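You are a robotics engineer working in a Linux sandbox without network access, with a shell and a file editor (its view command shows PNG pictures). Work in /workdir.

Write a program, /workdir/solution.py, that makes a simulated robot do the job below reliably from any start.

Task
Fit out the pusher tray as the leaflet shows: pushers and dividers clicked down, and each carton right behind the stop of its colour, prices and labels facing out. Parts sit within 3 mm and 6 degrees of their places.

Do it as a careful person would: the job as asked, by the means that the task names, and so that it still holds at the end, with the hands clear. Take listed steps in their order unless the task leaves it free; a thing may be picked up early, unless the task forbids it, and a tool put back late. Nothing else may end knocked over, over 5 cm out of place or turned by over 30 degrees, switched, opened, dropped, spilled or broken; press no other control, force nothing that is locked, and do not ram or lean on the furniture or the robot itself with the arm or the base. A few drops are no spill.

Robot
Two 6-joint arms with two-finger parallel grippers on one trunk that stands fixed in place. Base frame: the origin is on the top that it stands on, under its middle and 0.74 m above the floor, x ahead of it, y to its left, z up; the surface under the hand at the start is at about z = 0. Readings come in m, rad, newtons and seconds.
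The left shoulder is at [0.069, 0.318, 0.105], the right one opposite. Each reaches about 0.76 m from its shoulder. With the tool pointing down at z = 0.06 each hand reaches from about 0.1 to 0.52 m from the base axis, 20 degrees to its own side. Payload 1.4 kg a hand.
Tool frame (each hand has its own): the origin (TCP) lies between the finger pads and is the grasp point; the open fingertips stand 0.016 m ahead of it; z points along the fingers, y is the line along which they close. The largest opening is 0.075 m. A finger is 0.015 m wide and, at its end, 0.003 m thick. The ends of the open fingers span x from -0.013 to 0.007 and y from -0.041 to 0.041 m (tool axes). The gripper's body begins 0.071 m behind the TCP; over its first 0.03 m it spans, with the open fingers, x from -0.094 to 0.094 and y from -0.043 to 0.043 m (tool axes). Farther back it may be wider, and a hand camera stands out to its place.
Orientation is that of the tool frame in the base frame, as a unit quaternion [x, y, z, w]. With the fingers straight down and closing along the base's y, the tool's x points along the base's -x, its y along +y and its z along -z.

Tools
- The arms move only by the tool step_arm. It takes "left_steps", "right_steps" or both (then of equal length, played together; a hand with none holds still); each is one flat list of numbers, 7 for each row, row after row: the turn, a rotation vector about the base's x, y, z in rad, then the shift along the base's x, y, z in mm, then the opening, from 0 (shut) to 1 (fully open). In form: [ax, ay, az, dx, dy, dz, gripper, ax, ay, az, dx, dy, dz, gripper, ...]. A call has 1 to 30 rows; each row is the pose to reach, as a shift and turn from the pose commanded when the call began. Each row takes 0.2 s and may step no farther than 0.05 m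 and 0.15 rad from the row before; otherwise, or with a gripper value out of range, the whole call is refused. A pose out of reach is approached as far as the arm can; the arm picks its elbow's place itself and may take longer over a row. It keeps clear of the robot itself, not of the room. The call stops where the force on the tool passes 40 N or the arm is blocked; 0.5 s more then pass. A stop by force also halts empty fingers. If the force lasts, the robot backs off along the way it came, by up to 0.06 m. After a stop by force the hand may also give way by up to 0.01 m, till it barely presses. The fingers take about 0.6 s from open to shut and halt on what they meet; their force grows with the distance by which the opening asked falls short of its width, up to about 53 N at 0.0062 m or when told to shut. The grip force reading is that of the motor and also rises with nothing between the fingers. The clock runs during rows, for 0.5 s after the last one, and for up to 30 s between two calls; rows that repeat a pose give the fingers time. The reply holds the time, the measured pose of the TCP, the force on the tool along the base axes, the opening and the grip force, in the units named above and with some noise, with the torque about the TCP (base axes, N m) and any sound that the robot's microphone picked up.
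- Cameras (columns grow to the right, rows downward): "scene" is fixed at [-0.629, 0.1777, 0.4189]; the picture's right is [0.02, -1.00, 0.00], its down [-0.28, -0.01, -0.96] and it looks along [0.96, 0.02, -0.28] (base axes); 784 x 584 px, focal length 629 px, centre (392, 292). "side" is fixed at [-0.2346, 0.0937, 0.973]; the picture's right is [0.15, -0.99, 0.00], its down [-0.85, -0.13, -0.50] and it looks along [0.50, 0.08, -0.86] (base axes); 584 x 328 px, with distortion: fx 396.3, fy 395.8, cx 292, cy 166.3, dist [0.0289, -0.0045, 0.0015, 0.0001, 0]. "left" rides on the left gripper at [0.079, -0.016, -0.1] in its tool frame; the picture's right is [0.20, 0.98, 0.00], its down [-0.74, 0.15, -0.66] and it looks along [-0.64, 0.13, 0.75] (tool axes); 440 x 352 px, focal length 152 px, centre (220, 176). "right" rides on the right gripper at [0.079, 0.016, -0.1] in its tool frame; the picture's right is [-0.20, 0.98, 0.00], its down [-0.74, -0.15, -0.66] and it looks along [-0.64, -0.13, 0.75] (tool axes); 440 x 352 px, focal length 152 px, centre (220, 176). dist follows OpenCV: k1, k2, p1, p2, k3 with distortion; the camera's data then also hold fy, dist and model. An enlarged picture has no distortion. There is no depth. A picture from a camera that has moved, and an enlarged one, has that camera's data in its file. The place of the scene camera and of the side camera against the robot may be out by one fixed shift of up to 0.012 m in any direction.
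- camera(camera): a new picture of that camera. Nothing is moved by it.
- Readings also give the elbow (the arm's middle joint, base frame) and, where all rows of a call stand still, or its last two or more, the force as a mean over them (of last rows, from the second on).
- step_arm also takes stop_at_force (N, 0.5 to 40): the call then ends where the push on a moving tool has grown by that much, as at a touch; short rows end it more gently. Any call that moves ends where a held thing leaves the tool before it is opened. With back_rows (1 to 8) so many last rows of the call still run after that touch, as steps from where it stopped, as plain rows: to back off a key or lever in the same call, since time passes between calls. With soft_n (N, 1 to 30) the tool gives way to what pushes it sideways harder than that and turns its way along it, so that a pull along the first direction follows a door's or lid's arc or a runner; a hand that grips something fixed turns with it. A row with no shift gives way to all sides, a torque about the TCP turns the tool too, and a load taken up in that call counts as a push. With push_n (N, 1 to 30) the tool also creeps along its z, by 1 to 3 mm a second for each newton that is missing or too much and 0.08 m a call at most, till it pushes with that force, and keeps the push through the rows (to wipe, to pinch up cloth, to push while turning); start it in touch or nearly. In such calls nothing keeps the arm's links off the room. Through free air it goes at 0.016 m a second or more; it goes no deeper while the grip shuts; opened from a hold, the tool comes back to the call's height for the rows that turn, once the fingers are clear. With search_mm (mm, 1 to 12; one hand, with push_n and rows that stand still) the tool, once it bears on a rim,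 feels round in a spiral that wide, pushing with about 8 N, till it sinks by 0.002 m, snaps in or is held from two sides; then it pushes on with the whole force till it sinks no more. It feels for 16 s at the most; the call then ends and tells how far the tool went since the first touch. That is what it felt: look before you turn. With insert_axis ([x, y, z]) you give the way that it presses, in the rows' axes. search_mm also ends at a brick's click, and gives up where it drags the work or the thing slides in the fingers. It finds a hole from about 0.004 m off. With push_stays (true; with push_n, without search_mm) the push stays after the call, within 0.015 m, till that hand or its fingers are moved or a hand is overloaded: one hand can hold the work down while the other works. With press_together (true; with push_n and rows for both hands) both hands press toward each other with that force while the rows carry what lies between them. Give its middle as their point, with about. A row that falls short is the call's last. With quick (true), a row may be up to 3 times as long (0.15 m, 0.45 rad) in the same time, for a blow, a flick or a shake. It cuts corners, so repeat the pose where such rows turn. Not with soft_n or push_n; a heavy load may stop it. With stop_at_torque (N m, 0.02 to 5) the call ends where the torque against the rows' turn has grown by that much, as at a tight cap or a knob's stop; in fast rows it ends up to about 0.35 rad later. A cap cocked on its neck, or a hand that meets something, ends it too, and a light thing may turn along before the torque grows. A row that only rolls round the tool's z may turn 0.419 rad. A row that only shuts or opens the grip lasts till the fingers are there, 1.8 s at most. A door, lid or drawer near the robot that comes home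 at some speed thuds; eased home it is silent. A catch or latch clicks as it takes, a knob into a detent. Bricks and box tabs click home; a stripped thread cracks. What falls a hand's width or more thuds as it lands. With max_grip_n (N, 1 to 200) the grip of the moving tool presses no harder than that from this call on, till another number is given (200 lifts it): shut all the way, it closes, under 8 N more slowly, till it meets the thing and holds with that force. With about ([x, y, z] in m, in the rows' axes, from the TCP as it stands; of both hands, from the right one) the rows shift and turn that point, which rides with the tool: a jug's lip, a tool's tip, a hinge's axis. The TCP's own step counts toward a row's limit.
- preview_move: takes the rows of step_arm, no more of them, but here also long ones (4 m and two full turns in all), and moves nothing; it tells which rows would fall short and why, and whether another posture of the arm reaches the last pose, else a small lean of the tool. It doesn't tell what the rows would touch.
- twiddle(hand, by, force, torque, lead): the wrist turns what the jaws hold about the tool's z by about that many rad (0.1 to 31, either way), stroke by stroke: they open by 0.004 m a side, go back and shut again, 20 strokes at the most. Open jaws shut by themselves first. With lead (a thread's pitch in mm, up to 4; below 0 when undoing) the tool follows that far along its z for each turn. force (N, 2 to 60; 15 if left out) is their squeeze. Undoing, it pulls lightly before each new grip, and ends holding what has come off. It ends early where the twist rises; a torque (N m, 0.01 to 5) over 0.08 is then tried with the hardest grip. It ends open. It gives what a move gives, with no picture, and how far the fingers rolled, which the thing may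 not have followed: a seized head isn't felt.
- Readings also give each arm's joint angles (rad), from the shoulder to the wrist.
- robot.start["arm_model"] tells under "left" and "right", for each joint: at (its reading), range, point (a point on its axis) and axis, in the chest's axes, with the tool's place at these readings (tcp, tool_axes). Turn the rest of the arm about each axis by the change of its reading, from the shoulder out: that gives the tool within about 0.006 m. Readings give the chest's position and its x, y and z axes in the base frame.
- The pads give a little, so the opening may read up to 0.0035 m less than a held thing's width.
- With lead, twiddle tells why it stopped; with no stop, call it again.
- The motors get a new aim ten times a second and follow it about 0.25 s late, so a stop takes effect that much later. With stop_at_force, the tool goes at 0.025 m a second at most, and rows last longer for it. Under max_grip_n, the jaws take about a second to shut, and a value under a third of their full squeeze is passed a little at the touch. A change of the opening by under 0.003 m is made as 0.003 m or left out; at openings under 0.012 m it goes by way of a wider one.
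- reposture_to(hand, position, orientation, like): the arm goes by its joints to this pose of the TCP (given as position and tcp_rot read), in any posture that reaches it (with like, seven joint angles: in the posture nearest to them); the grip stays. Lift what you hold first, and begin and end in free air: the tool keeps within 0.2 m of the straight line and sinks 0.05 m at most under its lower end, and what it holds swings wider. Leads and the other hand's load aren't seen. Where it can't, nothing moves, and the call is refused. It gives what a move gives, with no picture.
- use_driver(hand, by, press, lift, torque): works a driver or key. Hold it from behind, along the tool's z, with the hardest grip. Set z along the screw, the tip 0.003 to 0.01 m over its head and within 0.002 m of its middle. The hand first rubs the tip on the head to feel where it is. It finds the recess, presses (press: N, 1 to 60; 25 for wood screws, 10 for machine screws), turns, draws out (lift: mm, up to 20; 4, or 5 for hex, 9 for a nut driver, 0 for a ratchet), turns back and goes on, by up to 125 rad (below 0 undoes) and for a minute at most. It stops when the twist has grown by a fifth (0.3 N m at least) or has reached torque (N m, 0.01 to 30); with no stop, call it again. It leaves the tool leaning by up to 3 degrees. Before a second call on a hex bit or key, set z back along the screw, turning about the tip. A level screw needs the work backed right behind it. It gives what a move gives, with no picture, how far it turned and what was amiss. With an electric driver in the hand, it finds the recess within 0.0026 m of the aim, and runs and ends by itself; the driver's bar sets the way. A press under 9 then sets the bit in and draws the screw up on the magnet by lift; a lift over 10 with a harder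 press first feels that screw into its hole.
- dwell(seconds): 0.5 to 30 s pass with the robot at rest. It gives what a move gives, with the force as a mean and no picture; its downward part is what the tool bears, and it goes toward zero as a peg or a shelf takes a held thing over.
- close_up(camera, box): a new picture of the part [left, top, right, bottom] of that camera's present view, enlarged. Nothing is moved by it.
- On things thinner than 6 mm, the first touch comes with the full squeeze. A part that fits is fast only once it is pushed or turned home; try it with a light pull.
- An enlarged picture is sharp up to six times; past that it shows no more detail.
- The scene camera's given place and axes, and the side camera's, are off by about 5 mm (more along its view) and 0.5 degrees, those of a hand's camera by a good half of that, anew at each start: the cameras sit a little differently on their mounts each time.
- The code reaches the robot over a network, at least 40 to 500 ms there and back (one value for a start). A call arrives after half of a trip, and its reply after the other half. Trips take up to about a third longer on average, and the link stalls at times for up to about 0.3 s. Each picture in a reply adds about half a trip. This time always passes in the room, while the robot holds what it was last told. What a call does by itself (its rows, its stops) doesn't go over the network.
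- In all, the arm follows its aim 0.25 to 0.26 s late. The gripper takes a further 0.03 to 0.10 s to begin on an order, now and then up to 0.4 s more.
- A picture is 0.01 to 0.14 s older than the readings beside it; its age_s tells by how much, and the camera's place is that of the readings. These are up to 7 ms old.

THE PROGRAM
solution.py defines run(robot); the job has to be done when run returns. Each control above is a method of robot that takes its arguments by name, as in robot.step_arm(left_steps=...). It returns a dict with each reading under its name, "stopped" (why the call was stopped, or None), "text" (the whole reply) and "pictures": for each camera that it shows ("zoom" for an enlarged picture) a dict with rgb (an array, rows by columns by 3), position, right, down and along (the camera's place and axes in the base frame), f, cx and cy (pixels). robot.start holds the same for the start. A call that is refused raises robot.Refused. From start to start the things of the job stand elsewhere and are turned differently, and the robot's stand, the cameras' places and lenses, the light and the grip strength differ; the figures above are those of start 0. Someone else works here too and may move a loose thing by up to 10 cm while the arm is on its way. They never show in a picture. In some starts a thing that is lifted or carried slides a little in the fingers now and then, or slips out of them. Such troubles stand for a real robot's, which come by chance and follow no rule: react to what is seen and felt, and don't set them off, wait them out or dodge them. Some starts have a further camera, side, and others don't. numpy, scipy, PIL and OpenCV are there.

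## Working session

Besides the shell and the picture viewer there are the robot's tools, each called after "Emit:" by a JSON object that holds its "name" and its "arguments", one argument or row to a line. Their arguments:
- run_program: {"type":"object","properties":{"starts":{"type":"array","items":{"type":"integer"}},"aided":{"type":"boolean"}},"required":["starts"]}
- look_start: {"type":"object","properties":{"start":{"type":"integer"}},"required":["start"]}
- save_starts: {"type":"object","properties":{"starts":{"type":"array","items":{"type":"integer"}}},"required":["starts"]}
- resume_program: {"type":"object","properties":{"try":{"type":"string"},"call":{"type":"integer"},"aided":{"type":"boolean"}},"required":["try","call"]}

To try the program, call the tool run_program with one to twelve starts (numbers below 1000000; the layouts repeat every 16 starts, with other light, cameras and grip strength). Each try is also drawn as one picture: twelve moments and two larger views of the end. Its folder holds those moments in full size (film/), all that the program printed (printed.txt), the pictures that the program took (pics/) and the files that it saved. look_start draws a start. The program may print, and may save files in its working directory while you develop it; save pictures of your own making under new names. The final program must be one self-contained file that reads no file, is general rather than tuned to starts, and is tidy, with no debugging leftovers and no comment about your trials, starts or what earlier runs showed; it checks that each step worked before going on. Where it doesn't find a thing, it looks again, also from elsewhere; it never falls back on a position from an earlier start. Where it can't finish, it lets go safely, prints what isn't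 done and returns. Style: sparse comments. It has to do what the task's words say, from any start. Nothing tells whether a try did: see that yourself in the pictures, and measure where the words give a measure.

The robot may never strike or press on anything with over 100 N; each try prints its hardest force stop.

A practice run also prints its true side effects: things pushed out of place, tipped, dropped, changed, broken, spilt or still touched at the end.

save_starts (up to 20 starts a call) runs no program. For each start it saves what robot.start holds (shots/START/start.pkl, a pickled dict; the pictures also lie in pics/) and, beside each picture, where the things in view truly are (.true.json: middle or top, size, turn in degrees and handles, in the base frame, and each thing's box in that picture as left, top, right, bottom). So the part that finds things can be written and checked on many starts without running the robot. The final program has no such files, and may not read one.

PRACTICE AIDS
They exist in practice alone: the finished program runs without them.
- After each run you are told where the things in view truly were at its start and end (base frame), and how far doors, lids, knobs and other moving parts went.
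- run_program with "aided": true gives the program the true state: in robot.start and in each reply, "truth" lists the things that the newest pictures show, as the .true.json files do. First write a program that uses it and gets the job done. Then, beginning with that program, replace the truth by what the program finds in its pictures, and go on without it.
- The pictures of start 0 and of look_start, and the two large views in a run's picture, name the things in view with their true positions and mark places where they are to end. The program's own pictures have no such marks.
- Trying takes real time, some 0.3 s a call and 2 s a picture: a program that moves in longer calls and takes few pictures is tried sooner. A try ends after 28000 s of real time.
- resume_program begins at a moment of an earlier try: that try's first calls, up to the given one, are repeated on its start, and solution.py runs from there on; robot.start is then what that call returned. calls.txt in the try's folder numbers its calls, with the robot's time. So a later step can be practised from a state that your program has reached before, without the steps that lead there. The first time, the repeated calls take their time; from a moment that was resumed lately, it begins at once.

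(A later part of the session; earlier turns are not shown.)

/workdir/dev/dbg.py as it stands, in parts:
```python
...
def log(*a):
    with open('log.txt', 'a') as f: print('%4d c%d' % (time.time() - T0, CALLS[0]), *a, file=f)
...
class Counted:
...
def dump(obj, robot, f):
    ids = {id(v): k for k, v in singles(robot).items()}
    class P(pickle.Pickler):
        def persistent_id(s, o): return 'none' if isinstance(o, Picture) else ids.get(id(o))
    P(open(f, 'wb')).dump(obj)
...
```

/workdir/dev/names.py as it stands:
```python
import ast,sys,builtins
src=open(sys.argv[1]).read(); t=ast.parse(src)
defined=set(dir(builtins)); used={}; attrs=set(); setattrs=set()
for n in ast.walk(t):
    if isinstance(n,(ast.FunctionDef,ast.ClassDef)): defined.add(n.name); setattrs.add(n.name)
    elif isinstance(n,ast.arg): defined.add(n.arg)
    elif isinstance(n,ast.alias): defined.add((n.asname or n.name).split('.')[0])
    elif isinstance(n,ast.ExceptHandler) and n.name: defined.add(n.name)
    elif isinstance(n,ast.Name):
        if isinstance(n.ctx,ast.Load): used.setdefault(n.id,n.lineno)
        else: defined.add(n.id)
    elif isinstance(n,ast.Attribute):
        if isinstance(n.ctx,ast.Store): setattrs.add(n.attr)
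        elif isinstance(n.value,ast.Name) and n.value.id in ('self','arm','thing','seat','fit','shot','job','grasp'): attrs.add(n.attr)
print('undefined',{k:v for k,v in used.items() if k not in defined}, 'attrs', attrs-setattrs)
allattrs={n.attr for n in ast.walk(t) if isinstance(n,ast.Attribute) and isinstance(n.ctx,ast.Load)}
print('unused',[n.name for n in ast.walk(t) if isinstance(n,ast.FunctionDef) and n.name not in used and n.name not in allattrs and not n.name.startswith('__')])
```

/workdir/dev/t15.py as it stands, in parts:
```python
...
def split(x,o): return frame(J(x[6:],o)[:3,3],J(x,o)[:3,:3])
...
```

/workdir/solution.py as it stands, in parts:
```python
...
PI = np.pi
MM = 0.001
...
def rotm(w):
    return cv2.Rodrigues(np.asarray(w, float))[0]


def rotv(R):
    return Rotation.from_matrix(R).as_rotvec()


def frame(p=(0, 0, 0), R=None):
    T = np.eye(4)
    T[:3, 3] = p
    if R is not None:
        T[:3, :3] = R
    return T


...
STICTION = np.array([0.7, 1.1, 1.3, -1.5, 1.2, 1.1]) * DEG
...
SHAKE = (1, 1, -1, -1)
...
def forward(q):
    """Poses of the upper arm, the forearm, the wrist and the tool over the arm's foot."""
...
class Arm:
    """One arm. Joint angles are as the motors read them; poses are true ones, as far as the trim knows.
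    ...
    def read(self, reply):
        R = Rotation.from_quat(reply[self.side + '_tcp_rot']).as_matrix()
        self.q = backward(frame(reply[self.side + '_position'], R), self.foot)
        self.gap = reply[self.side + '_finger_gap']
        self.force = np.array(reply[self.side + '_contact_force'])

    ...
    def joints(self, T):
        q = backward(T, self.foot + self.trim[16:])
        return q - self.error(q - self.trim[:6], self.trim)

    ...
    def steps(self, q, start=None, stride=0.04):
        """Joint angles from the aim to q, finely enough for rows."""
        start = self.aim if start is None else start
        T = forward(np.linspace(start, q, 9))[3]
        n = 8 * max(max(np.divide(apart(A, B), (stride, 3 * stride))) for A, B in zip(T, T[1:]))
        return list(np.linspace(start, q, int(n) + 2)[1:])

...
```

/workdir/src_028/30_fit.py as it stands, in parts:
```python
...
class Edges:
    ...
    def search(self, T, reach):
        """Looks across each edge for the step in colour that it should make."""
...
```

```bash
cd /workdir; cat > dev/t80.py <<'EOF'
import json,sys,numpy as np
for r in sys.argv[1:]:
    prev=None
    for l in open(f'runs/{r}/truth.jsonl'):
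        c,T=json.loads(l)
        P=[np.array(t['centre']) for t in T if t['name']=='pusher track' and t['centre'][2]>.028]
        Q=[np.array(t['centre']) for t in T if t['name']=='pusher paddle' and t['centre'][2]>.04]
        if P and Q:
            d=round(np.linalg.norm((P[0]-Q[0])[:2])*1e3)
            if prev is None or abs(d-prev)>6: print(r,c,d)
            prev=d
EOF
python3 dev/t80.py 029_start99 029_start102 029_start108 029_start87; grep -h 'reply' runs/029_start{99,102,108,87}/log.txt | cut -c1-220 | head -20
```

```text
029_start99 162 40
029_start99 349 71
029_start102 167 40
029_start102 337 72
029_start108 168 42
029_start108 261 72
029_start87 167 37
029_start87 464 72
2873 c597    reply left [ 0.6  0.6 11.6] stopped in row 16 (left hand): the force on the tool passed its limit at 41 N (the readings are from after the stop); the commanded pose is now the measured one  
```

```bash
cd /workdir; show(){ awk -v a=$2 -v b=$3 '{c=substr($2,2)+0; if(c>=a&&c<=b)print}' runs/029_start$1/log.txt | grep -v 'tray left\|settle' | cut -c6-170; }; show 108 232 268; echo; show 99 325 352; echo; show 87 440 466; ls runs/029_start108/fits | sed -n 12,40p | tr '\n' ' '
```

```text
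c233    grip 0.75 203 [ 0.4 -0.   0.  -0.1  0.   0. ] gap 25.1
c236     . start [-1.1  0.5 17.8  0.3 -0.1  0.3] h 18.0 [-0.6 -0.8 -0.1]
c237     . down [-0.4 -0.2  9.2  0.4 -0.1  0.2] h 9.6 [-0.6  0.6  6.2]
c237     . end [-0.4 -0.2  9.2  0.4 -0.1  0.2] h 9.6 [-0.6  0.6  6.2]
c239    grip 0.76 215 [-0.   0.   0.1  0.1  0.   0. ] gap 25.1
c239 RESULT vA [-0.8 -0.1  0.2] h 9.6 ends [ 9.1 10.4] true 0.039 0 set() 44 s
c240 TRIAL vB [-0.8 -0.1  0.2] grip [-1.1 65.1 26.5]
c243    grip 0.75 203 [ 0.1 -0.1 -0.5 -0.1 -0.1 -0. ] gap 25.1
c243     . start [-0.7 -0.8 17.   0.1 -0.   0.3] h 17.1 [ 0.6 -2.3 -0.4]
c244     . down [-0.4  1.1  9.9  0.7  0.1  0.1] h 10.7 [ 0.5 -0.5  3.5]
c245     . rub 0.0 0.0 [ 0.2 -4.9 10.3 -0.7  0.1  0.2] h 9.5 [ 1.2 -1.2 -0.2]
c246     . rub 0.0 -4.0 [ 0.  -8.3  6.8 -1.4 -0.2  0.1] h 5.2 [1.1 1.5 3. ]
c247     . rub 0.0 4.0 [ 0.9 -6.2  4.1 -1.7 -0.1 -0. ] h 2.1 [ 0.6 -1.2  1.2]
c247     . end [ 0.9 -6.2  4.1 -1.7 -0.1 -0. ] h 2.1 [ 0.6 -1.2  1.2]
c249    grip 0.72 208 [-1.1 -0.   1.   0.1 -0.6 -0. ] gap 25.1
c249 RESULT vB [-0.8 -0.1  0.2] h 2.1 ends [9.4 2.3] true 0.035 3 set() 35 s
c250 TRIAL vD [-0.8 -0.1  0.2] grip [-1.  66.2 26.5]
c254    grip 0.75 213 [ 0.2  0.2 -0.1 -0.1 -0.4  0. ] gap 25.1
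c256     . start [-0.9 -1.5 15.1 -0.1 -0.   0.4] h 14.9 [-0.7  1.5 -0.9]
c257     . down [-0.6  0.2 10.3  0.4 -0.1  0.4] h 10.8 [ 0.1 -0.  -0.5]
c258     . jig [-0.2 -3.5  8.7 -0.7  0.  -0.3] h 7.8 [-0.3  2.2  0.4]
c260     . jig [ 0.1 -7.3  5.2 -1.6 -0.3 -0.4] h 3.3 [-0.5  2.7  0.6]
c260     . end [ 0.1 -7.3  5.2 -1.6 -0.3 -0.4] h 3.3 [-0.5  2.7  0.6]
c262    grip 0.29 212 [ 2.7 -0.1 -2.   0.4 -2.5 -0.2] gap 25.1
c262 RESULT vD [-0.8 -0.1  0.2] h 3.3 ends [7.8 3.1] true 0.036 4 set() 72 s
c263 TRIAL vC [ 0.1  0.2 -0. ] grip [-1.3 65.9 26.5]
c266    grip 0.41 189 [ 2.3 -0.2  1.4 -0.  -1.2  0.3] gap 25.1
c267     . start [-0.3  2.7 18.8  2.2  0.1 -0.2] h 21.2 [-0.7 -0.7 -1.1]
c268     . down [-0.3  3.6  8.6  2.8  0.1  0.1] h 11.8 [-0.1 -1.6 -0.2]

c326    grip 0.76 188 [-0.1  0.   0.5 -0.4 -0.8  0.1] gap 24.8
c326 RESULT vA [-0.5 -0.6  0.2] h 2.8 ends [4.2 3. ] true 0.032 1 set() 30 s
c327 TRIAL vD [-0.5 -0.6  0.2] grip [-1.  63.1 40.5]
c331    grip 0.77 194 [-0.  -0.  -0.5 -0.1  0.1  0.1] gap 24.8
c332     . start [-0.2 -0.5 14.6  0.  -0.1  0. ] h 14.6 [-0.9 -0.1 -0.8]
c333     . down [-0.6  1.3  9.9  0.7  0.1 -0.1] h 10.7 [-0.4  0.9 -0.2]
c334     . jig [-0.8 -2.7 10.8 -0.2  0.1  0.6] h 10.6 [-0.2  0.7  3. ]
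c336     . jig [-1.9 -7.8  4.4 -1.8 -0.6  0.1] h 2.3 [-1.5  2.6  1.9]
c336     . end [-1.9 -7.8  4.4 -1.8 -0.6  0.1] h 2.3 [-1.5  2.6  1.9]
c338    grip 0.79 191 [-1.  -0.   1.5  0.2 -1.6 -0.1] gap 24.8
c338 RESULT vD [-0.5 -0.6  0.2] h 2.3 ends [12.1  2. ] true 0.036 4 set() 53 s
c339 TRIAL vD [ 0.5 -1.8 -0.1] grip [-0.9 64.5 40. ]
c342    grip 0.75 202 [-0.1 -0.2 -0.7 -0.  -0.1  0.1] gap 24.8
c345     . start [ 0.2 -2.6 17.3  0.1 -0.  -0.1] h 17.4 [ 0.1 -2.1 -1.2]
c346     . down [-0.1 -0.4  9.8  0.7  0.2  0. ] h 10.6 [-0.5 -0.9 -1.1]
c348     . jig [  0.6 -11.4   4.3  -1.9  -0.2  -0.1] h 2.1 [0.4 1.  1.7]
c348     . end [  0.6 -11.4   4.3  -1.9  -0.2  -0.1] h 2.1 [0.4 1.  1.7]
c350    grip 0.17 180 [-3.5 -1.1 -1.9  0.1 -0.3 -0.5] gap 24.8
c350 RESULT vD [ 0.5 -1.8 -0.1] h 2.1 ends [7.  1.7] true 0.036 5 set() 50 s
c351 TRIAL vC [ 0.5 -1.8 -0.1] grip [-0.7 64.3 40.7]

c441    tray right 0.88 151 [ 0.  -0.7  0.7 -0.3  0.1  0.2]
c441    grip 0.78 212 [0.2 0.1 0.  0.  0.2 0. ] gap 25.0
c441 RESULT vB [-0.4  0.3  0.1] h 1.4 ends [1.1 1.7] true 0.03 1 set() 45 s
c442 TRIAL vD [-0.3 -1.6 -0.2] grip [ 0.2 64.8 26.7]
c445    tray right 0.91 149 [ 0.  -1.   0.5 -0.3  0.1  0.3]
c445    grip 0.74 204 [-0.1 -0.4  0.  -0.  -0.  -0. ] gap 25.0
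c445     . start [ 0.5 -2.8 16.6 -0.2 -0.2 -0.4] h 16.4 [ 2.7 -2.6 -2.5]
c446     . down [-0.5 -2.1  7.2 -0.1 -0.  -0.3] h 7.1 [-2.   1.1 -0.5]
c448     . jig [-0.5 -2.5  5.3 -0.5 -0.2 -0. ] h 4.7 [-5.8  5.3  5.7]
c449     . jig [-1.2 -1.   3.2 -0.8 -0.2 -0.2] h 2.3 [-4.7  4.3  3.9]
c449     . end [-1.2 -1.   3.2 -0.8 -0.2 -0.2] h 2.3 [-4.7  4.3  3.9]
c451    tray right 0.89 151 [-0.4 -2.1  0.7 -0.3  0.   0.4]
c451    grip 0.77 217 [-2.3  0.1  1.6 -0.1 -2.3  0. ] gap 25.0
c451 RESULT vD [-0.3 -1.6 -0.2] h 2.3 ends [10.9  1.8] true 0.035 4 set() 45 s
c452 TRIAL vC [-0.3 -1.6 -0.2] grip [ 0.6 67.6 26. ]
c455    tray right 0.90 149 [-0.2 -1.6  0.5 -0.2  0.1  0.3]
c455    grip 0.75 189 [-0.2  0.1 -0.1  0.1 -0.7 -0.1] gap 25.0
c458     . start [-1.   0.5 19.3  2.2  0.1 -0.1] h 21.9 [-1.8  1.6 -0.8]
c459     . down [-1.9  3.5  7.3  2.9  0.7 -0.4] h 10.7 [ 0.5  0.2 -1.1]
c460     . slide [-1.5  2.4  5.5  3.7  0.3 -0.4] h 9.9 [-2.2  3.2  2. ]
c461     . level [-1.3 -0.6  9.9  1.4  1.2 -0.4] h 11.5 [ 1.  -1.1 -1. ]
c462     . rub 2.5 [ 5.8 -8.3 11.2 -0.3 -0.5 -0.2] h 10.8 [-0.7  1.5  2.1]
c463     . rub -2.5 [ 0.6 -7.3 15.7 -0.1 -0.1 -0.1] h 15.6 [-0.  -1.3  1.4]
c463     . end [ 0.6 -7.3 15.7 -0.1 -0.1 -0.1] h 15.6 [-0.  -1.3  1.4]
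c465    tray right 0.87 142 [ 0.4 -1.1 -0.1 -0.3 -0.   0.2]
c465    grip 0.30 190 [-0.5  0.2  1.3  0.1 -0.6 -0.3] gap 25.0
c465 RESULT vC [-0.3 -1.6 -0.2] h 15.6 ends [16.1 16.3] true 0.046 1 set() 70 s
c466 TRIAL vB [-0.3 -1.6 -0.2] grip [ 0.5 67.7 26.2]
0196_tray10.jpg 0200_grip13.jpg 0200_tray12.jpg 0204_grip15.jpg 0204_tray14.jpg 0208_grip17.jpg 0208_tray16.jpg 0217_grip19.jpg 0217_tray18.jpg 0221_grip21.jpg 0221_tray20.jpg 0229_grip23.jpg 0229_tray22.jpg 0233_grip25.jpg 0233_tray24.jpg 0239_grip27.jpg 0239_tray26.jpg 0243_grip29.jpg 0243_tray28.jpg 0249_grip31.jpg 0249_tray30.jpg 0254_grip33.jpg 0254_tray32.jpg 0262_grip35.jpg 0262_tray34.jpg 0266_grip37.jpg 0266_tray36.jpg 0274_grip39.jpg 0274_tray38.jpg 
```

```bash
cd /workdir; cat > dev/t81.py <<'EOF'
import re,sys
num=lambda s:[float(x) for x in s.split()]
def trials(r,upto):
    cur=None
    for l in open(f'runs/{r}/log.txt'):
        c=int(l[4:].split()[0][1:])
        if c>upto: break
        if 'TRIAL' in l: cur=[l.split('TRIAL ')[1][:2]]
        m=re.search(r' \. (\w+)([^\[]*)\[([^\]]*)\] h (\S+)',l)
        if m and m[1]!='end':
            v=num(m[3]); cur.append('%s%s(%.1f,%.1f p%.1f w%.1f h%.0f)'%(m[1][0],m[2].replace('.0','').strip().replace(' ',','),v[0],v[1],v[3],v[5],float(m[4])))
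        if 'RESULT' in l: yield cur[0],' '.join(cur[1:])+' => '+l.split('ends')[1].split('true')[0].strip()+l.split('true')[1][:8]
for v in sys.argv[1].split(','):
  for a in sys.argv[2:]:
    r,u=a.split(':')
    for k,t in trials('029_start'+r,int(u)):
        if k==v: print(r,k,t)
EOF
python3 dev/t81.py vA,vB,vC 99:345 102:335 108:258 87:460
```

```text
99 vA s(-0.4,-0.1 p-0.0 w0.0 h15) d(-0.0,-0.5 p0.2 w-0.1 h3) => [2.5 3.4] 0.031 1
99 vA s(-0.5,-1.3 p0.1 w0.1 h17) d(-1.0,1.7 p1.0 w0.1 h11) => [ 8.4 11.6] 0.039 0
99 vA s(0.6,1.5 p0.2 w-0.2 h18) d(-0.4,4.2 p0.8 w-0.3 h11) => [ 9.1 11.5] 0.039 0
99 vA s(-0.2,-0.7 p0.2 w0.3 h16) d(-1.3,-1.3 p0.4 w0.0 h3) => [4.2 3. ] 0.032 1
102 vA s(0.0,-0.0 p0.1 w0.3 h15) d(-0.0,2.2 p0.7 w0.3 h10) => [ 9. 11.] 0.039 0
102 vA s(0.4,0.5 p-0.3 w0.1 h15) d(-0.8,2.8 p0.6 w0.2 h11) => [ 9.3 11.1] 0.04 0 
102 vA s(-0.6,-1.6 p0.1 w0.1 h16) d(-1.6,0.7 p0.8 w0.1 h10) => [ 8.1 10.9] 0.039 0
108 vA s(0.7,-0.0 p0.0 w-0.0 h17) d(0.4,-1.1 p0.3 w-0.4 h2) => [0.2 2.3] 0.03 0 
108 vA s(-1.1,0.5 p0.3 w0.3 h18) d(-0.4,-0.2 p0.4 w0.2 h10) => [ 9.1 10.4] 0.039 0
87 vA s(0.5,-0.2 p-0.0 w-0.3 h16) d(-0.4,-0.9 p-0.3 w0.1 h2) => [1.7 1.9] 0.03 1 
87 vA s(-0.3,-1.2 p-0.1 w0.0 h15) d(-0.5,-1.2 p0.0 w0.1 h2) => [3.1 1.6] 0.031 1
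87 vA s(-0.8,0.5 p-0.1 w-0.2 h17) d(-0.4,-0.6 p-0.2 w0.1 h1) => [1.7 1.6] 0.03 1 
87 vA s(0.9,0.8 p0.0 w0.0 h15) d(0.0,-0.0 p0.0 w0.2 h2) => [1.4 2.1] 0.03 1 
87 vA s(-0.0,-1.2 p0.0 w-0.4 h16) d(-0.2,-2.2 p0.0 w0.1 h2) => [2.  2.8] 0.031 1
87 vA s(0.6,-0.7 p-0.2 w0.1 h16) d(-0.2,-1.9 p-0.3 w0.3 h1) => [1.2 1.5] 0.03 1 
99 vB s(-0.1,0.3 p0.2 w-0.0 h18) d(-0.4,1.9 p0.7 w0.0 h11) r0,0(-0.3,1.4 p0.6 w0.0 h11) r0,-4(-0.7,1.3 p0.9 w-0.0 h11) r0,4(0.5,-2.8 p-1.5 w-0.1 h3) => [9.5 2.5] 0.034 3
99 vB s(0.4,-1.9 p-1.1 w0.1 h15) d(0.5,-0.4 p0.4 w0.1 h10) r0,0(1.3,-8.2 p-1.2 w-0.1 h6) r0,-4(0.9,-7.6 p-0.9 w0.1 h3) => [11.8  2.4] 0.036 4
99 vB s(0.3,0.2 p0.1 w0.1 h17) d(-0.5,3.7 p0.8 w-0.0 h11) r0,0(0.3,-3.1 p-1.1 w-0.2 h3) => [8.3 2.8] 0.034 3
99 vB s(-0.4,-1.5 p-0.3 w0.2 h16) d(-0.9,-0.1 p0.3 w0.3 h10) r0,0(0.1,-8.2 p-1.3 w0.1 h7) r0,-4(0.2,-7.2 p-0.9 w0.0 h3) => [11.4  2.2] 0.035 4
102 vB s(-0.3,0.2 p0.3 w0.2 h17) d(-0.0,1.1 p0.7 w-0.0 h10) r0,0(1.3,-6.7 p-1.2 w0.1 h6) r0,-4(0.8,-6.6 p-0.9 w0.1 h2) => [8.2 1.6] 0.034 4
102 vB s(0.2,0.8 p0.3 w-0.1 h16) d(0.5,1.0 p0.4 w-0.2 h10) r0,0(1.1,-2.8 p-0.7 w0.1 h5) r0,-4(0.6,-2.4 p-0.3 w0.2 h2) => [7.2 1.5] 0.034 3
102 vB s(-1.5,-0.9 p0.1 w0.1 h17) d(-2.0,0.3 p0.7 w0.1 h10) r0,0(-0.9,-2.5 p0.1 w0.4 h10) r0,-4(2.1,-8.2 p-1.1 w0.1 h5) r0,4(3.1,-5.1 p-1.7 w0.5 h1) => [8.8 1.3] 0.034 4
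102 vB s(0.8,1.0 p-0.2 w0.3 h14) d(0.4,3.2 p0.7 w0.2 h10) r0,0(2.8,-3.8 p-0.9 w0.5 h10) r0,-4(1.2,-9.4 p-1.8 w0.4 h3) => [8.6 2.8] 0.035 3
108 vB s(0.7,-0.2 p0.0 w-0.1 h14) d(0.8,-0.3 p0.2 w-0.3 h4) r0,0(0.8,-1.3 p-0.1 w-0.2 h4) r0,-4(0.5,-1.6 p0.3 w-0.2 h1) => [1.2 2.4] 0.03 1 
108 vB s(-0.7,-0.8 p0.1 w0.3 h17) d(-0.4,1.1 p0.7 w0.1 h11) r0,0(0.2,-4.9 p-0.7 w0.2 h10) r0,-4(0.0,-8.3 p-1.4 w0.1 h5) r0,4(0.9,-6.2 p-1.7 w-0.0 h2) => [9.4 2.3] 0.035 3
87 vB s(0.1,0.4 p0.3 w-0.1 h18) d(0.4,-0.3 p-0.1 w-0.2 h2) => [2.8 1.9] 0.031 1
87 vB s(0.1,-1.2 p-0.1 w-0.1 h17) d(0.4,-0.6 p-0.2 w-0.0 h2) => [1.8 1.8] 0.03 1 
87 vB s(-0.7,0.9 p-0.0 w-0.3 h18) d(-2.3,2.2 p0.4 w-0.2 h11) r0,0(3.2,-0.8 p-0.5 w-0.3 h11) r0,-4(2.8,-1.7 p0.3 w-0.1 h11) r0,4(1.3,3.5 p-0.1 w-0.3 h13) r2.5,0(2.3,3.5 p0.0 w-0.4 h10) r-2.5,0(1.6,2.4 p0.4 w-0.3 h10) r0,-5(0.8,1.1 p0.9 w-0.3 h10) r0,3(3.3,1.8 p-0.1 w-0.1 h14) => [10.9 11.7] 0.039 0
87 vB s(1.3,0.3 p-0.2 w-0.2 h16) d(2.3,-1.2 p0.1 w0.1 h11) r0,0(0.9,-1.4 p-0.5 w0.2 h6) r0,-4(-0.0,-2.3 p-0.3 w0.1 h2) => [1.6 1.8] 0.03 1 
87 vB s(-1.3,-0.4 p0.2 w-0.2 h18) d(-2.0,-0.2 p0.5 w-0.3 h10) r0,0(1.8,-3.2 p-0.4 w-0.3 h10) r0,-4(-0.6,-5.1 p-0.6 w-0.2 h4) r0,4(0.2,0.4 p-0.7 w-0.2 h2) => [8.5 1.7] 0.034 3
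87 vB s(-0.2,-1.0 p-0.0 w0.2 h14) d(-0.2,-0.7 p-0.0 w0.1 h1) => [1.1 1.7] 0.03 1 
99 vC s(-0.4,1.9 p2.0 w0.1 h19) d(0.3,4.1 p2.5 w0.0 h11) s(-0.7,3.4 p3.5 w-0.0 h11) l(0.3,-1.3 p1.1 w-0.1 h8) r2.5(1.9,-6.3 p-0.2 w-0.0 h7) r-2.5(-0.4,-6.7 p-0.4 w-0.0 h4) => [11.3  3.3] 0.036 4
99 vC s(0.9,2.8 p2.6 w-0.3 h22) d(-0.1,5.4 p3.2 w-0.1 h11) s(-1.1,4.6 p3.8 w-0.2 h10) l(-0.9,-1.6 p0.8 w-0.0 h7) r2.5(-0.1,-2.5 p0.3 w-0.1 h4) r-2.5(-1.3,-2.9 p0.3 w-0.1 h2) => [1.8 1.9] 0.03 1 
99 vC s(0.8,5.2 p2.2 w-0.2 h20) d(0.6,6.0 p2.8 w-0.2 h11) s(-0.6,2.4 p3.1 w-0.3 h10) l(-0.0,0.1 p1.1 w-0.2 h12) r2.5(1.2,-3.0 p0.0 w-0.3 h8) r-2.5(-1.0,-3.2 p-0.1 w-0.1 h6) => [4.2 7.6] 0.034 1
99 vC s(-0.7,1.8 p2.4 w0.1 h22) d(-0.3,4.1 p2.9 w0.1 h10) s(-1.4,2.8 p3.5 w0.3 h10) l(-0.6,-1.4 p1.1 w0.1 h9) r2.5(0.2,-2.4 p0.2 w0.1 h2) => [2.3 2.4] 0.031 1
102 vC s(-1.0,2.5 p2.1 w0.2 h20) d(-0.6,2.9 p2.5 w0.1 h10) s(-1.6,1.6 p3.2 w0.4 h10) l(-1.5,1.4 p1.9 w0.4 h15) r2.5(3.3,-9.2 p-1.0 w0.4 h7) r-2.5(0.5,-9.2 p-1.0 w0.2 h6) => [13.9  5.4] 0.039 4
102 vC s(-0.1,4.4 p2.1 w0.0 h20) d(0.2,4.8 p2.5 w0.0 h11) s(-0.9,3.2 p3.1 w-0.2 h10) l(-1.4,3.3 p2.2 w-0.0 h18) r2.5(2.9,-8.4 p-1.2 w0.5 h7) r-2.5(-0.1,-9.3 p-1.0 w0.1 h6) => [8.5 6. ] 0.037 2
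102 vC s(-1.1,1.7 p2.1 w0.2 h20) d(-0.3,2.7 p2.5 w0.2 h10) s(-1.0,-3.7 p2.3 w0.2 h9) l(-1.9,-0.7 p1.5 w-0.3 h13) r2.5(2.1,-8.4 p-0.6 w0.2 h7) r-2.5(0.6,-10.4 p-1.0 w0.3 h8) => [11.1  8.6] 0.039 2
102 vC s(0.5,4.6 p2.1 w0.2 h21) d(0.4,4.7 p2.6 w0.2 h10) s(0.5,3.3 p2.9 w0.0 h10) l(-0.0,3.8 p2.1 w0.2 h19) r2.5(5.0,-9.8 p-1.6 w0.4 h11) r-2.5(2.7,-10.7 p-1.8 w0.3 h7) => [12.5  6.2] 0.039 3
108 vC s(0.4,2.9 p2.3 w-0.4 h20) d(0.4,3.6 p2.7 w-0.2 h10) s(0.7,1.8 p3.2 w-0.1 h10) l(0.6,2.4 p2.3 w-0.2 h19) r2.5(3.8,-8.9 p-0.8 w-0.2 h9) r-2.5(0.8,-8.7 p-0.6 w-0.0 h9) => [11.9  9.4] 0.04 2 
108 vC s(-0.5,2.0 p1.8 w0.2 h19) d(-0.6,2.7 p2.3 w0.1 h11) s(-0.8,1.6 p3.2 w0.1 h10) l(-0.6,1.6 p2.3 w0.1 h17) r2.5(1.9,-11.3 p-1.1 w0.1 h11) r-2.5(-1.7,-11.9 p-1.3 w0.3 h8) => [13.4  8.6] 0.04 3 
87 vC s(-0.2,3.1 p2.1 w-0.0 h20) d(0.8,2.0 p2.2 w-0.0 h10) s(-0.0,-1.2 p2.2 w-0.0 h3) l(-0.1,2.3 p1.4 w-0.3 h14) r2.5(6.5,-3.3 p-0.1 w-0.4 h14) r-2.5(0.9,-4.0 p0.0 w-0.1 h12) => [12.9 13.6] 0.042 0
87 vC s(-1.4,2.4 p2.2 w0.1 h21) d(-2.7,3.7 p2.6 w0.1 h11) s(-0.6,-1.4 p2.6 w0.1 h8) l(-3.0,0.8 p1.5 w-0.2 h17) r2.5(1.1,-4.4 p-0.2 w-0.1 h7) r-2.5(-1.0,-6.0 p-0.4 w0.1 h6) => [12.7  6.4] 0.038 3
87 vC s(-0.9,4.1 p2.1 w-0.1 h20) d(-1.8,5.9 p2.4 w-0.4 h11) s(-1.6,3.8 p3.9 w-0.4 h10) l(-1.1,4.1 p1.4 w-0.4 h19) r2.5(5.2,-4.9 p-0.4 w-0.2 h14) r-2.5(1.2,-4.2 p-0.4 w-0.1 h11) => [11.8 12.1] 0.04 1 
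87 vC s(0.1,3.9 p2.7 w0.1 h27) d(-2.7,6.4 p2.9 w-0.1 h11) s(-2.2,5.1 p4.1 w0.0 h10) l(-1.6,3.7 p2.1 w-0.1 h19) r2.5(1.1,-4.1 p0.1 w0.1 h8) r-2.5(3.4,-7.1 p-1.0 w-0.0 h9) => [13.8  8.8] 0.04 3 
87 vC s(-0.3,2.3 p1.9 w0.0 h19) d(-0.2,-1.0 p1.7 w0.1 h3) s(-1.1,-3.2 p1.9 w0.2 h3) l(-1.0,0.1 p0.9 w0.0 h10) r2.5(0.0,-4.7 p-0.1 w0.0 h8) r-2.5(-0.7,-7.9 p-0.9 w0.1 h6) => [11.1  6.3] 0.038 3
87 vC s(-0.0,3.1 p2.1 w0.2 h19) d(-0.2,2.1 p2.3 w0.3 h11) s(0.4,-2.9 p2.5 w0.4 h10) l(-0.8,0.4 p1.1 w-0.2 h14) r2.5(4.0,-5.3 p0.0 w-0.0 h11) r-2.5(1.4,-7.2 p-0.3 w-0.1 h14) => [14.5 14.6] 0.043 1
```

```bash
cd /workdir; python3 dev/t81.py vB 83:999 86:999 90:999 92:999 94:999
```

```text
83 vB s(0.2,-2.0 p0.5 w-0.2 h15) d(-2.1,-0.4 p0.9 w0.0 h12) r0,0(-1.4,-2.2 p0.4 w0.2 h11) r0,-4(-1.4,-3.1 p0.6 w0.5 h9) r0,4(0.7,-2.5 p-0.6 w0.1 h3) => [2.9 4.4] 0.04 1 
83 vB s(0.1,0.6 p-0.0 w-0.2 h16) d(-0.5,4.1 p0.8 w-0.4 h13) r0,0(-1.1,3.7 p0.9 w-0.2 h13) r0,-4(-1.7,3.5 p1.0 w-0.0 h13) r0,4(1.7,4.0 p0.0 w-0.2 h12) r2.5,0(2.3,3.6 p0.2 w-0.2 h7) r-2.5,0(0.0,2.9 p0.3 w-0.1 h7) r0,-5(-0.1,2.9 p0.6 w-0.2 h7) r0,3(0.6,2.2 p-0.1 w-0.2 h7) => [ 5.8 11.9] 0.044 3
83 vB s(-0.4,0.1 p0.1 w0.1 h16) d(-0.3,-1.7 p0.1 w0.1 h7) r0,0(0.9,-1.1 p0.0 w-0.0 h6) r0,-4(-0.2,-1.5 p0.4 w-0.0 h6) r0,4(-0.0,3.4 p0.6 w0.1 h7) r2.5,0(0.5,3.5 p0.6 w-0.0 h7) r-2.5,0(-1.1,2.7 p0.7 w0.1 h7) r0,-5(-1.1,2.4 p1.1 w-0.1 h7) r0,3(0.6,3.9 p0.9 w-0.0 h7) => [ 5.  13.5] 0.043 4
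83 vB s(0.2,-1.1 p0.3 w0.2 h14) d(1.0,-0.5 p0.4 w0.0 h6) r0,0(1.0,0.9 p0.5 w0.0 h6) r0,-4(-0.2,0.0 p0.6 w0.1 h5) r0,4(1.1,0.6 p-0.1 w-0.1 h4) r2.5,0(1.3,0.9 p0.1 w-0.1 h4) r-2.5,0(-0.6,0.2 p0.1 w0.0 h4) r0,-5(-0.8,0.4 p0.6 w0.0 h4) r0,3(0.4,0.5 p0.2 w0.0 h4) => [5.3 3.7] 0.038 0
86 vB s(0.1,-1.9 p-0.3 w0.0 h16) d(0.1,-1.2 p0.2 w0.0 h2) => [2.1 1.8] 0.039 0
86 vB s(0.1,2.5 p0.1 w-0.2 h18) d(0.9,1.7 p0.7 w-0.3 h9) r0,0(1.1,-2.3 p-0.6 w0.0 h5) r0,-4(0.6,-2.1 p-0.1 w-0.2 h2) => [2.4 1.4] 0.039 0
86 vB s(-0.7,-1.9 p-0.0 w-0.2 h14) d(-0.7,0.3 p0.7 w-0.2 h8) r0,0(-1.0,-2.4 p-0.2 w0.1 h6) r0,-4(-0.7,-1.9 p0.4 w-0.2 h2) => [2.1 2.4] 0.04 1 
90 vB s(-0.4,0.0 p-0.0 w0.0 h16) d(1.1,-0.6 p0.2 w-0.3 h4) r0,0(0.7,-0.2 p0.3 w-0.2 h4) r0,-4(0.9,-0.5 p0.2 w0.0 h4) => [2.9 4.7] 0.039 0
90 vB s(1.1,1.6 p0.0 w-0.1 h16) d(0.5,0.2 p0.3 w-0.2 h4) r0,0(0.3,0.9 p0.3 w-0.1 h4) r0,-4(1.1,0.4 p0.4 w-0.1 h4) r0,4(0.3,0.8 p-0.1 w-0.1 h4) r2.5,0(1.4,0.6 p0.0 w-0.1 h4) r-2.5,0(-0.5,0.8 p-0.2 w0.1 h4) r0,-5(0.9,0.1 p0.5 w0.0 h4) r0,3(0.4,1.0 p0.2 w-0.1 h4) => [4.2 4.8] 0.039 1
92 vB s(0.3,-2.6 p-0.1 w-0.2 h14) d(0.0,-1.7 p0.5 w-0.1 h3) => [3.1 4.4] 0.041 1
92 vB s(-0.7,-2.7 p-0.1 w-0.0 h15) d(-1.5,-1.2 p0.5 w0.1 h11) r0,0(-0.1,-2.8 p0.3 w0.0 h9) r0,-4(-0.3,-3.4 p0.3 w-0.1 h5) r0,4(0.7,-2.1 p-0.6 w0.1 h2) => [3.2 1.4] 0.039 0
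92 vB s(-0.5,-0.8 p-0.1 w0.0 h15) d(-1.0,0.9 p0.5 w0.1 h10) r0,0(0.6,-3.1 p-0.6 w0.0 h5) r0,-4(-0.5,-2.6 p-0.1 w-0.1 h3) => [3.5 2.6] 0.039 1
92 vB s(0.1,-1.0 p0.1 w-0.1 h16) d(0.0,-0.3 p0.7 w-0.1 h10) r0,0(1.8,-2.6 p-0.2 w-0.3 h7) r0,-4(1.3,-2.4 p0.2 w-0.4 h3) => [3.6 3.9] 0.039 1
92 vB s(0.6,0.9 p0.0 w0.2 h15) d(-1.2,7.1 p1.5 w0.3 h9) r0,0(-0.9,4.8 p0.9 w0.1 h9) r0,-4(-0.6,4.9 p1.2 w-0.1 h9) r0,4(2.3,-0.8 p-0.8 w0.1 h11) r2.5,0(2.0,-1.2 p-1.2 w-0.1 h4) r-2.5,0(-0.2,-1.8 p-0.8 w0.1 h3) => [4.2 1.9] 0.039 1
92 vB s(0.3,0.9 p0.0 w0.3 h16) d(-0.2,1.1 p0.4 w0.4 h11) r0,0(1.4,-1.0 p-0.2 w-0.0 h9) r0,-4(0.4,-3.1 p-0.5 w-0.0 h4) r0,4(1.2,-1.8 p-0.8 w-0.0 h3) => [4.3 3.5] 0.039 1
92 vB s(1.1,-0.7 p0.0 w0.1 h17) d(0.4,1.6 p0.6 w-0.0 h8) r0,0(0.9,0.7 p0.6 w0.1 h8) r0,-4(0.1,-0.0 p0.5 w0.1 h7) r0,4(0.9,3.1 p0.3 w-0.0 h8) r2.5,0(1.3,3.0 p0.2 w-0.0 h7) r-2.5,0(-0.7,2.3 p0.2 w0.1 h7) r0,-5(-0.3,1.6 p0.9 w-0.2 h8) r0,3(0.8,1.5 p0.1 w-0.1 h7) => [ 5.  11.4] 0.043 4
94 vB s(-1.4,0.5 p0.0 w0.1 h17) d(-3.9,1.3 p0.5 w0.3 h10) r0,0(-2.0,0.0 p0.2 w0.3 h10) r0,-4(0.1,-2.6 p0.0 w0.0 h4) r0,4(0.8,-0.3 p-1.0 w0.1 h1) => [3.8 0.2] 0.04 1 
94 vB s(0.3,-0.4 p-0.0 w0.3 h16) d(0.6,1.1 p0.7 w0.1 h7) r0,0(0.6,-2.4 p-0.6 w0.2 h4) r0,-4(-0.1,-2.4 p-0.1 w0.1 h1) => [1.8 1.8] 0.039 0
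94 vB s(0.7,-1.1 p-0.0 w0.3 h18) d(-1.2,0.3 p0.6 w0.3 h10) r0,0(0.3,-2.7 p-0.5 w0.3 h8) r0,-4(0.1,-2.9 p0.1 w0.0 h4) r0,4(1.2,-0.9 p-1.1 w0.3 h1) => [3.5 0. ] 0.04 1 
94 vB s(0.6,-1.0 p-0.1 w0.0 h15) d(-0.6,-0.2 p0.4 w0.0 h8) r0,0(0.3,-2.8 p-0.5 w-0.1 h7) r0,-4(-0.8,-3.3 p-0.1 w-0.0 h1) => [1.5 1.9] 0.039 0
94 vB s(-0.2,-0.2 p0.2 w-0.1 h17) d(-2.8,1.6 p0.5 w-0.1 h11) r0,0(0.5,-2.8 p-0.8 w0.0 h9) r0,-4(-0.0,-3.2 p-0.4 w-0.1 h5) r0,4(0.8,-1.9 p-1.1 w-0.0 h2) => [4.2 1. ] 0.04 1 
94 vB s(-0.4,-0.3 p-0.1 w-0.0 h17) d(0.5,-0.7 p0.3 w-0.2 h5) r0,0(1.6,-1.0 p-0.4 w-0.2 h3) => [3.7 0.1] 0.04 1 
94 vB s(-0.2,-2.4 p-0.0 w0.1 h16) d(0.0,-1.9 p0.5 w0.2 h4) r0,0(-0.4,-2.6 p-0.6 w0.3 h1) => [2.5 0.7] 0.04 1 
94 vB s(0.8,-1.6 p0.0 w-0.0 h16) d(1.1,-0.8 p0.3 w-0.1 h2) => [2.4 2.5] 0.04 0 
94 vB s(-0.3,-1.4 p-0.2 w0.1 h14) d(-2.4,0.6 p0.6 w0.0 h10) r0,0(0.2,-2.4 p-0.9 w0.3 h8) r0,-4(-0.2,-2.8 p0.0 w0.1 h6) r0,4(0.2,-1.4 p-1.1 w0.4 h2) => [4.8 0.8] 0.041 1
94 vB s(-0.9,-1.0 p0.1 w0.3 h17) d(-1.6,1.6 p0.8 w0.1 h10) r0,0(-0.7,-0.2 p0.0 w0.3 h10) r0,-4(-0.8,-1.9 p0.5 w-0.1 h10) r0,4(2.1,-1.3 p-1.1 w0.7 h8) r2.5,0(1.9,-0.5 p-0.8 w0.5 h5) r-2.5,0(1.4,-0.6 p-0.7 w0.6 h6) r0,-5(0.5,-0.3 p0.5 w-0.3 h2) => [ 5.7 -0.2] 0.041 2
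94 vB s(-0.1,0.0 p-0.1 w-0.2 h16) d(-2.6,2.6 p0.5 w-0.2 h10) r0,0(-1.7,-0.7 p-0.0 w0.0 h9) r0,-4(-1.7,-1.4 p0.4 w-0.2 h9) r0,4(0.8,-0.6 p-1.6 w0.2 h2) => [ 6.2 -0.3] 0.041 2
```

```bash
cd /workdir; cat > dev/e4.py <<'EOF'
def run(robot):
    robot = Counted(robot)
    arms = [Arm(robot, s) for s in ('left', 'right')]; start = int(os.getcwd().split('start')[-1]); rng = np.random.default_rng(start); rec = []
    def both(paths, tag=None):
        for i in range(0, len(paths[0]), 30):
            k = {}
            for a, p in zip(arms, paths):
                A, *poses = forward(np.array([a.aim, *p[i:i + 30]]))[3]
                k[a.side + '_steps'] = np.ravel([np.r_[rotv(T[:3, :3] @ A[:3, :3].T), (T - A)[:3, 3] / MM, 1] for T in poses]).tolist(); a.aim = p[i:i + 30][-1]
            o = robot.step_arm(**k)
            for a in arms: a.read(o)
            if o['stopped'] or 'out of reach' in o['text']: log(o['text'])
        rec.append((tag, np.array([a.aim for a in arms]), np.array([a.q for a in arms]))); pickle.dump(rec, open('d.pkl', 'wb'))
    def go(Q):
        n = max(len(a.steps(q)) for a, q in zip(arms, Q)); return [list(np.linspace(a.aim, q, n + 1)[1:]) for a, q in zip(arms, Q)]
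    shake = np.outer(np.linspace(1.5, 0.6, 22) * np.resize(SHAKE, 22), STICTION)
    both(go([np.array([a.q[0], -0.3, 1.7, 1.3, PI / 2, 0]) for a in arms]))
    r = (0.25, 0.35, 0.45)[start % 3]
    Q = [a.joints(frame(a.foot + (r * np.cos(.5), np.sign(a.foot[1]) * r * np.sin(.5), .19), rotm((0, 0, np.sign(a.foot[1]) * .8)) @ rotm((0, PI - .35, 0)))) for a in arms]
    both(go(Q))
    for j in range(6):
        both([list(q + shake) + [q] * 2 for q in Q], ('settle', j)); e = np.eye(6)[j] * abs(STICTION[j])
        for s in [*np.arange(.4, 2.01, .15), *np.arange(1, -1.5, -.2)]:
            both([[q + s * e] * 2 for q in Q], ('step', j, s))
    for rep in range(10):
        d = rng.choice([-1, 1], 6) * np.abs(STICTION)
        both([[q - d] + [q - 2.5 * d] * 3 + [q - 1.5 * d, q - .5 * d, q, q + .3 * d, q + .5 * d, q + .5 * d] for q in Q], ('app', rep, 0, d, Q))
        for k in range(1, 4):
            both([[a.aim + np.where((q - a.q) * d > 0, q - a.q, 0) * .85] * 3 for a, q in zip(arms, Q)], ('app', rep, k, d, Q))
EOF
cat src/*.py dev/dbg.py dev/e4.py > solution.py; python3 dev/names.py solution.py
```

```text
undefined {} attrs {'CELL', 'PROBES', 'WEIGHTS'}
unused ['restore', 'persistent_id', 'persistent_load']
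```

Emit:
{"name": "run_program", "arguments": {
  "starts": [0,1,2]
}}

```text
start 0: the program ran to its end; ended at 255 s after 192 calls; force stops 0; side effects: none; picture: runs/030_start0/film.png
truly, at the start (base frame, m): shelf tray middle [0.368, 0.171, 0.013], turned -138.0 degrees; red lane stop middle [0.373, 0.401, 0.034], turned -116.0 degrees; hot spice carton middle [0.167, 0.055, 0.048], turned -142.0 degrees; green lane stop middle [0.44, 0.542, 0.034], turned -116.0 degrees; stew spice carton middle [0.187, 0.228, 0.048], turned -158.0 degrees; blue lane stop middle [0.406, 0.471, 0.034], turned -116.0 degrees; fish spice carton middle [0.065, 0.117, 0.048], turned -157.0 degrees; pusher track middle [0.256, -0.171, 0.017], turned -144.0 degrees; pusher track middle [0.275, -0.059, 0.017], turned -128.0 degrees; pusher track middle [0.299, 0.027, 0.017], turned 43.0 degrees; shelf divider middle [0.548, 0.233, 0.026], turned -145.0 degrees; shelf divider middle [0.579, 0.287, 0.026], turned -131.0 degrees; shelf divider middle [0.586, 0.341, 0.026], turned -137.0 degrees; shelf divider middle [0.661, 0.371, 0.026], turned -149.0 degrees; pusher paddle middle [0.28, -0.204, 0.033], slid to 0.0002 (shut 0.0, open 0.114); pusher paddle middle [0.308, -0.084, 0.033], slid to 0.0002 (shut 0.0, open 0.114)
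truly, at the end (base frame, m): shelf tray middle [0.368, 0.171, 0.013], turned -138.0 degrees; red lane stop middle [0.373, 0.401, 0.034], turned -116.0 degrees; hot spice carton middle [0.167, 0.055, 0.048], turned -142.0 degrees; green lane stop middle [0.44, 0.542, 0.034], turned -116.0 degrees; stew spice carton middle [0.187, 0.228, 0.048], turned -158.0 degrees; blue lane stop middle [0.406, 0.471, 0.034], turned -116.0 degrees; fish spice carton middle [0.065, 0.117, 0.048], turned -157.0 degrees; pusher track middle [0.256, -0.171, 0.017], turned -144.0 degrees; pusher track middle [0.275, -0.059, 0.017], turned -128.0 degrees; pusher track middle [0.299, 0.027, 0.017], turned 43.0 degrees; shelf divider middle [0.548, 0.233, 0.026], turned -145.0 degrees; shelf divider middle [0.579, 0.287, 0.026], turned -131.0 degrees; shelf divider middle [0.586, 0.341, 0.026], turned -137.0 degrees; shelf divider middle [0.661, 0.371, 0.026], turned -149.0 degrees; stop holder middle [0.406, 0.471, 0.012], turned -116.0 degrees; pusher paddle middle [0.28, -0.204, 0.033], slid to 0.0002 (shut 0.0, open 0.114)
truly, parts that move: pusher paddle slides from 0 (shut) to 114 (open) mm: 0.2 at the start, 0.2 to 0.2 on the way, 0.2 at the end

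start 1: the program ran to its end; ended at 233 s after 192 calls; force stops 0; side effects: none; picture: runs/030_start1/film.png
truly, at the start (base frame, m): shelf tray middle [0.293, 0.296, 0.013], turned -96.0 degrees; red lane stop middle [0.244, 0.515, 0.034], turned -95.0 degrees; hot spice carton middle [0.156, -0.062, 0.048], turned -83.0 degrees; green lane stop middle [0.258, 0.67, 0.034], turned -95.0 degrees; stew spice carton middle [0.189, 0.134, 0.048], turned -72.0 degrees; blue lane stop middle [0.251, 0.593, 0.034], turned -95.0 degrees; fish spice carton middle [0.107, 0.142, 0.048], turned -149.0 degrees; pusher track middle [0.48, 0.287, 0.017], turned 156.0 degrees; pusher track middle [0.358, 0.105, 0.017], turned -102.0 degrees; pusher track middle [0.513, -0.063, 0.017], turned -175.0 degrees; shelf divider middle [0.409, 0.444, 0.026], turned -91.0 degrees; shelf divider middle [0.424, 0.507, 0.026], turned -81.0 degrees; shelf divider middle [0.487, 0.562, 0.026], turned -85.0 degrees; shelf divider middle [0.508, 0.613, 0.026], turned -84.0 degrees; stop holder middle [0.251, 0.593, 0.012], turned -95.0 degrees; pusher paddle middle [0.517, -0.104, 0.033], slid to 0.0002 (shut 0.0, open 0.114)
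truly, at the end (base frame, m): shelf tray middle [0.293, 0.296, 0.013], turned -96.0 degrees; red lane stop middle [0.244, 0.515, 0.034], turned -95.0 degrees; hot spice carton middle [0.156, -0.062, 0.048], turned -83.0 degrees; green lane stop middle [0.258, 0.67, 0.034], turned -95.0 degrees; stew spice carton middle [0.189, 0.134, 0.048], turned -72.0 degrees; blue lane stop middle [0.251, 0.593, 0.034], turned -95.0 degrees; fish spice carton middle [0.107, 0.142, 0.048], turned -149.0 degrees; pusher track middle [0.48, 0.287, 0.017], turned 156.0 degrees; pusher track middle [0.358, 0.105, 0.017], turned -102.0 degrees; pusher track middle [0.513, -0.063, 0.017], turned -175.0 degrees; shelf divider middle [0.409, 0.444, 0.026], turned -91.0 degrees; shelf divider middle [0.424, 0.507, 0.026], turned -81.0 degrees; shelf divider middle [0.487, 0.562, 0.026], turned -85.0 degrees; shelf divider middle [0.508, 0.613, 0.026], turned -84.0 degrees; stop holder middle [0.251, 0.593, 0.012], turned -95.0 degrees; pusher paddle middle [0.463, 0.249, 0.033], slid to 0.0002 (shut 0.0, open 0.114)
truly, parts that move: pusher paddle slides from 0 (shut) to 114 (open) mm: 0.2 at the start, 0.2 to 0.2 on the way, 0.2 at the end

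start 2: the program crashed; ended at 150 s after 154 calls; force stops 1, the hardest at 48 N; side effects: none; picture: runs/030_start2/film.png
truly, at the start (base frame, m): shelf tray middle [0.421, 0.23, 0.013], turned -138.0 degrees; red lane stop middle [0.351, 0.427, 0.034], turned -136.0 degrees; hot spice carton middle [0.222, 0.106, 0.048], turned -142.0 degrees; green lane stop middle [0.464, 0.534, 0.034], turned -136.0 degrees; stew spice carton middle [0.224, 0.242, 0.048], turned -46.0 degrees; blue lane stop middle [0.407, 0.48, 0.034], turned -136.0 degrees; fish spice carton middle [0.133, 0.176, 0.048], turned -118.0 degrees; pusher track middle [0.358, 0.065, 0.017], turned -133.0 degrees; pusher track middle [0.313, -0.018, 0.017], turned -124.0 degrees; pusher track middle [0.23, -0.147, 0.017], turned -133.0 degrees; shelf divider middle [0.585, 0.279, 0.026], turned -141.0 degrees; shelf divider middle [0.624, 0.318, 0.026], turned -134.0 degrees; shelf divider middle [0.61, 0.391, 0.026], turned -139.0 degrees; shelf divider middle [0.665, 0.473, 0.026], turned -170.0 degrees; pusher paddle middle [0.26, -0.175, 0.033], slid to 0.0002 (shut 0.0, open 0.114); pusher paddle middle [0.348, -0.041, 0.033], slid to 0.0002 (shut 0.0, open 0.114)
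truly, at the end (base frame, m): shelf tray middle [0.421, 0.23, 0.013], turned -138.0 degrees; red lane stop middle [0.351, 0.427, 0.034], turned -136.0 degrees; hot spice carton middle [0.222, 0.106, 0.048], turned -142.0 degrees; green lane stop middle [0.464, 0.534, 0.034], turned -136.0 degrees; stew spice carton middle [0.224, 0.242, 0.048], turned -46.0 degrees; blue lane stop middle [0.407, 0.48, 0.034], turned -136.0 degrees; fish spice carton middle [0.133, 0.176, 0.048], turned -118.0 degrees; pusher track middle [0.358, 0.065, 0.017], turned -133.0 degrees; pusher track middle [0.313, -0.018, 0.017], turned -124.0 degrees; pusher track middle [0.23, -0.147, 0.017], turned -133.0 degrees; shelf divider middle [0.585, 0.279, 0.026], turned -141.0 degrees; shelf divider middle [0.624, 0.318, 0.026], turned -134.0 degrees; shelf divider middle [0.61, 0.391, 0.026], turned -139.0 degrees; shelf divider middle [0.665, 0.473, 0.026], turned -170.0 degrees; stop holder middle [0.407, 0.48, 0.012], turned -136.0 degrees; pusher paddle middle [0.26, -0.175, 0.033], slid to 0.0002 (shut 0.0, open 0.114)
truly, parts that move: pusher paddle slides from 0 (shut) to 114 (open) mm: 0.2 at the start, 0.2 to 0.2 on the way, 0.2 at the end
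Traceback (most recent call last):
  File "solution.py", line 2575, in run
    both([[a.aim + np.where((q - a.q) * d > 0, q - a.q, 0) * .85] * 3 for a, q in zip(arms, Q)], ('app', rep, k, d, Q))
    ~~~~^^^^^^^^^^^^^^^^^^^^^^^^^^^^^^^^^^^^^^^^^^^^^^^^^^^^^^^^^^^^^^^^^^^^^^^^^^^^^^^^^^^^^^^^^^^^^^^^^^^^^^^^^^^^^^^
  File "solution.py", line 2556, in both
    o = robot.step_arm(**k)
  File "solution.py", line 2502, in f
    CALLS[0] += 1; o = getattr(s.r, n)(**k)
                       ~~~~~~~~~~~~~~~^^^^^
Refused: row 1 steps farther than a row can; nothing moved
```

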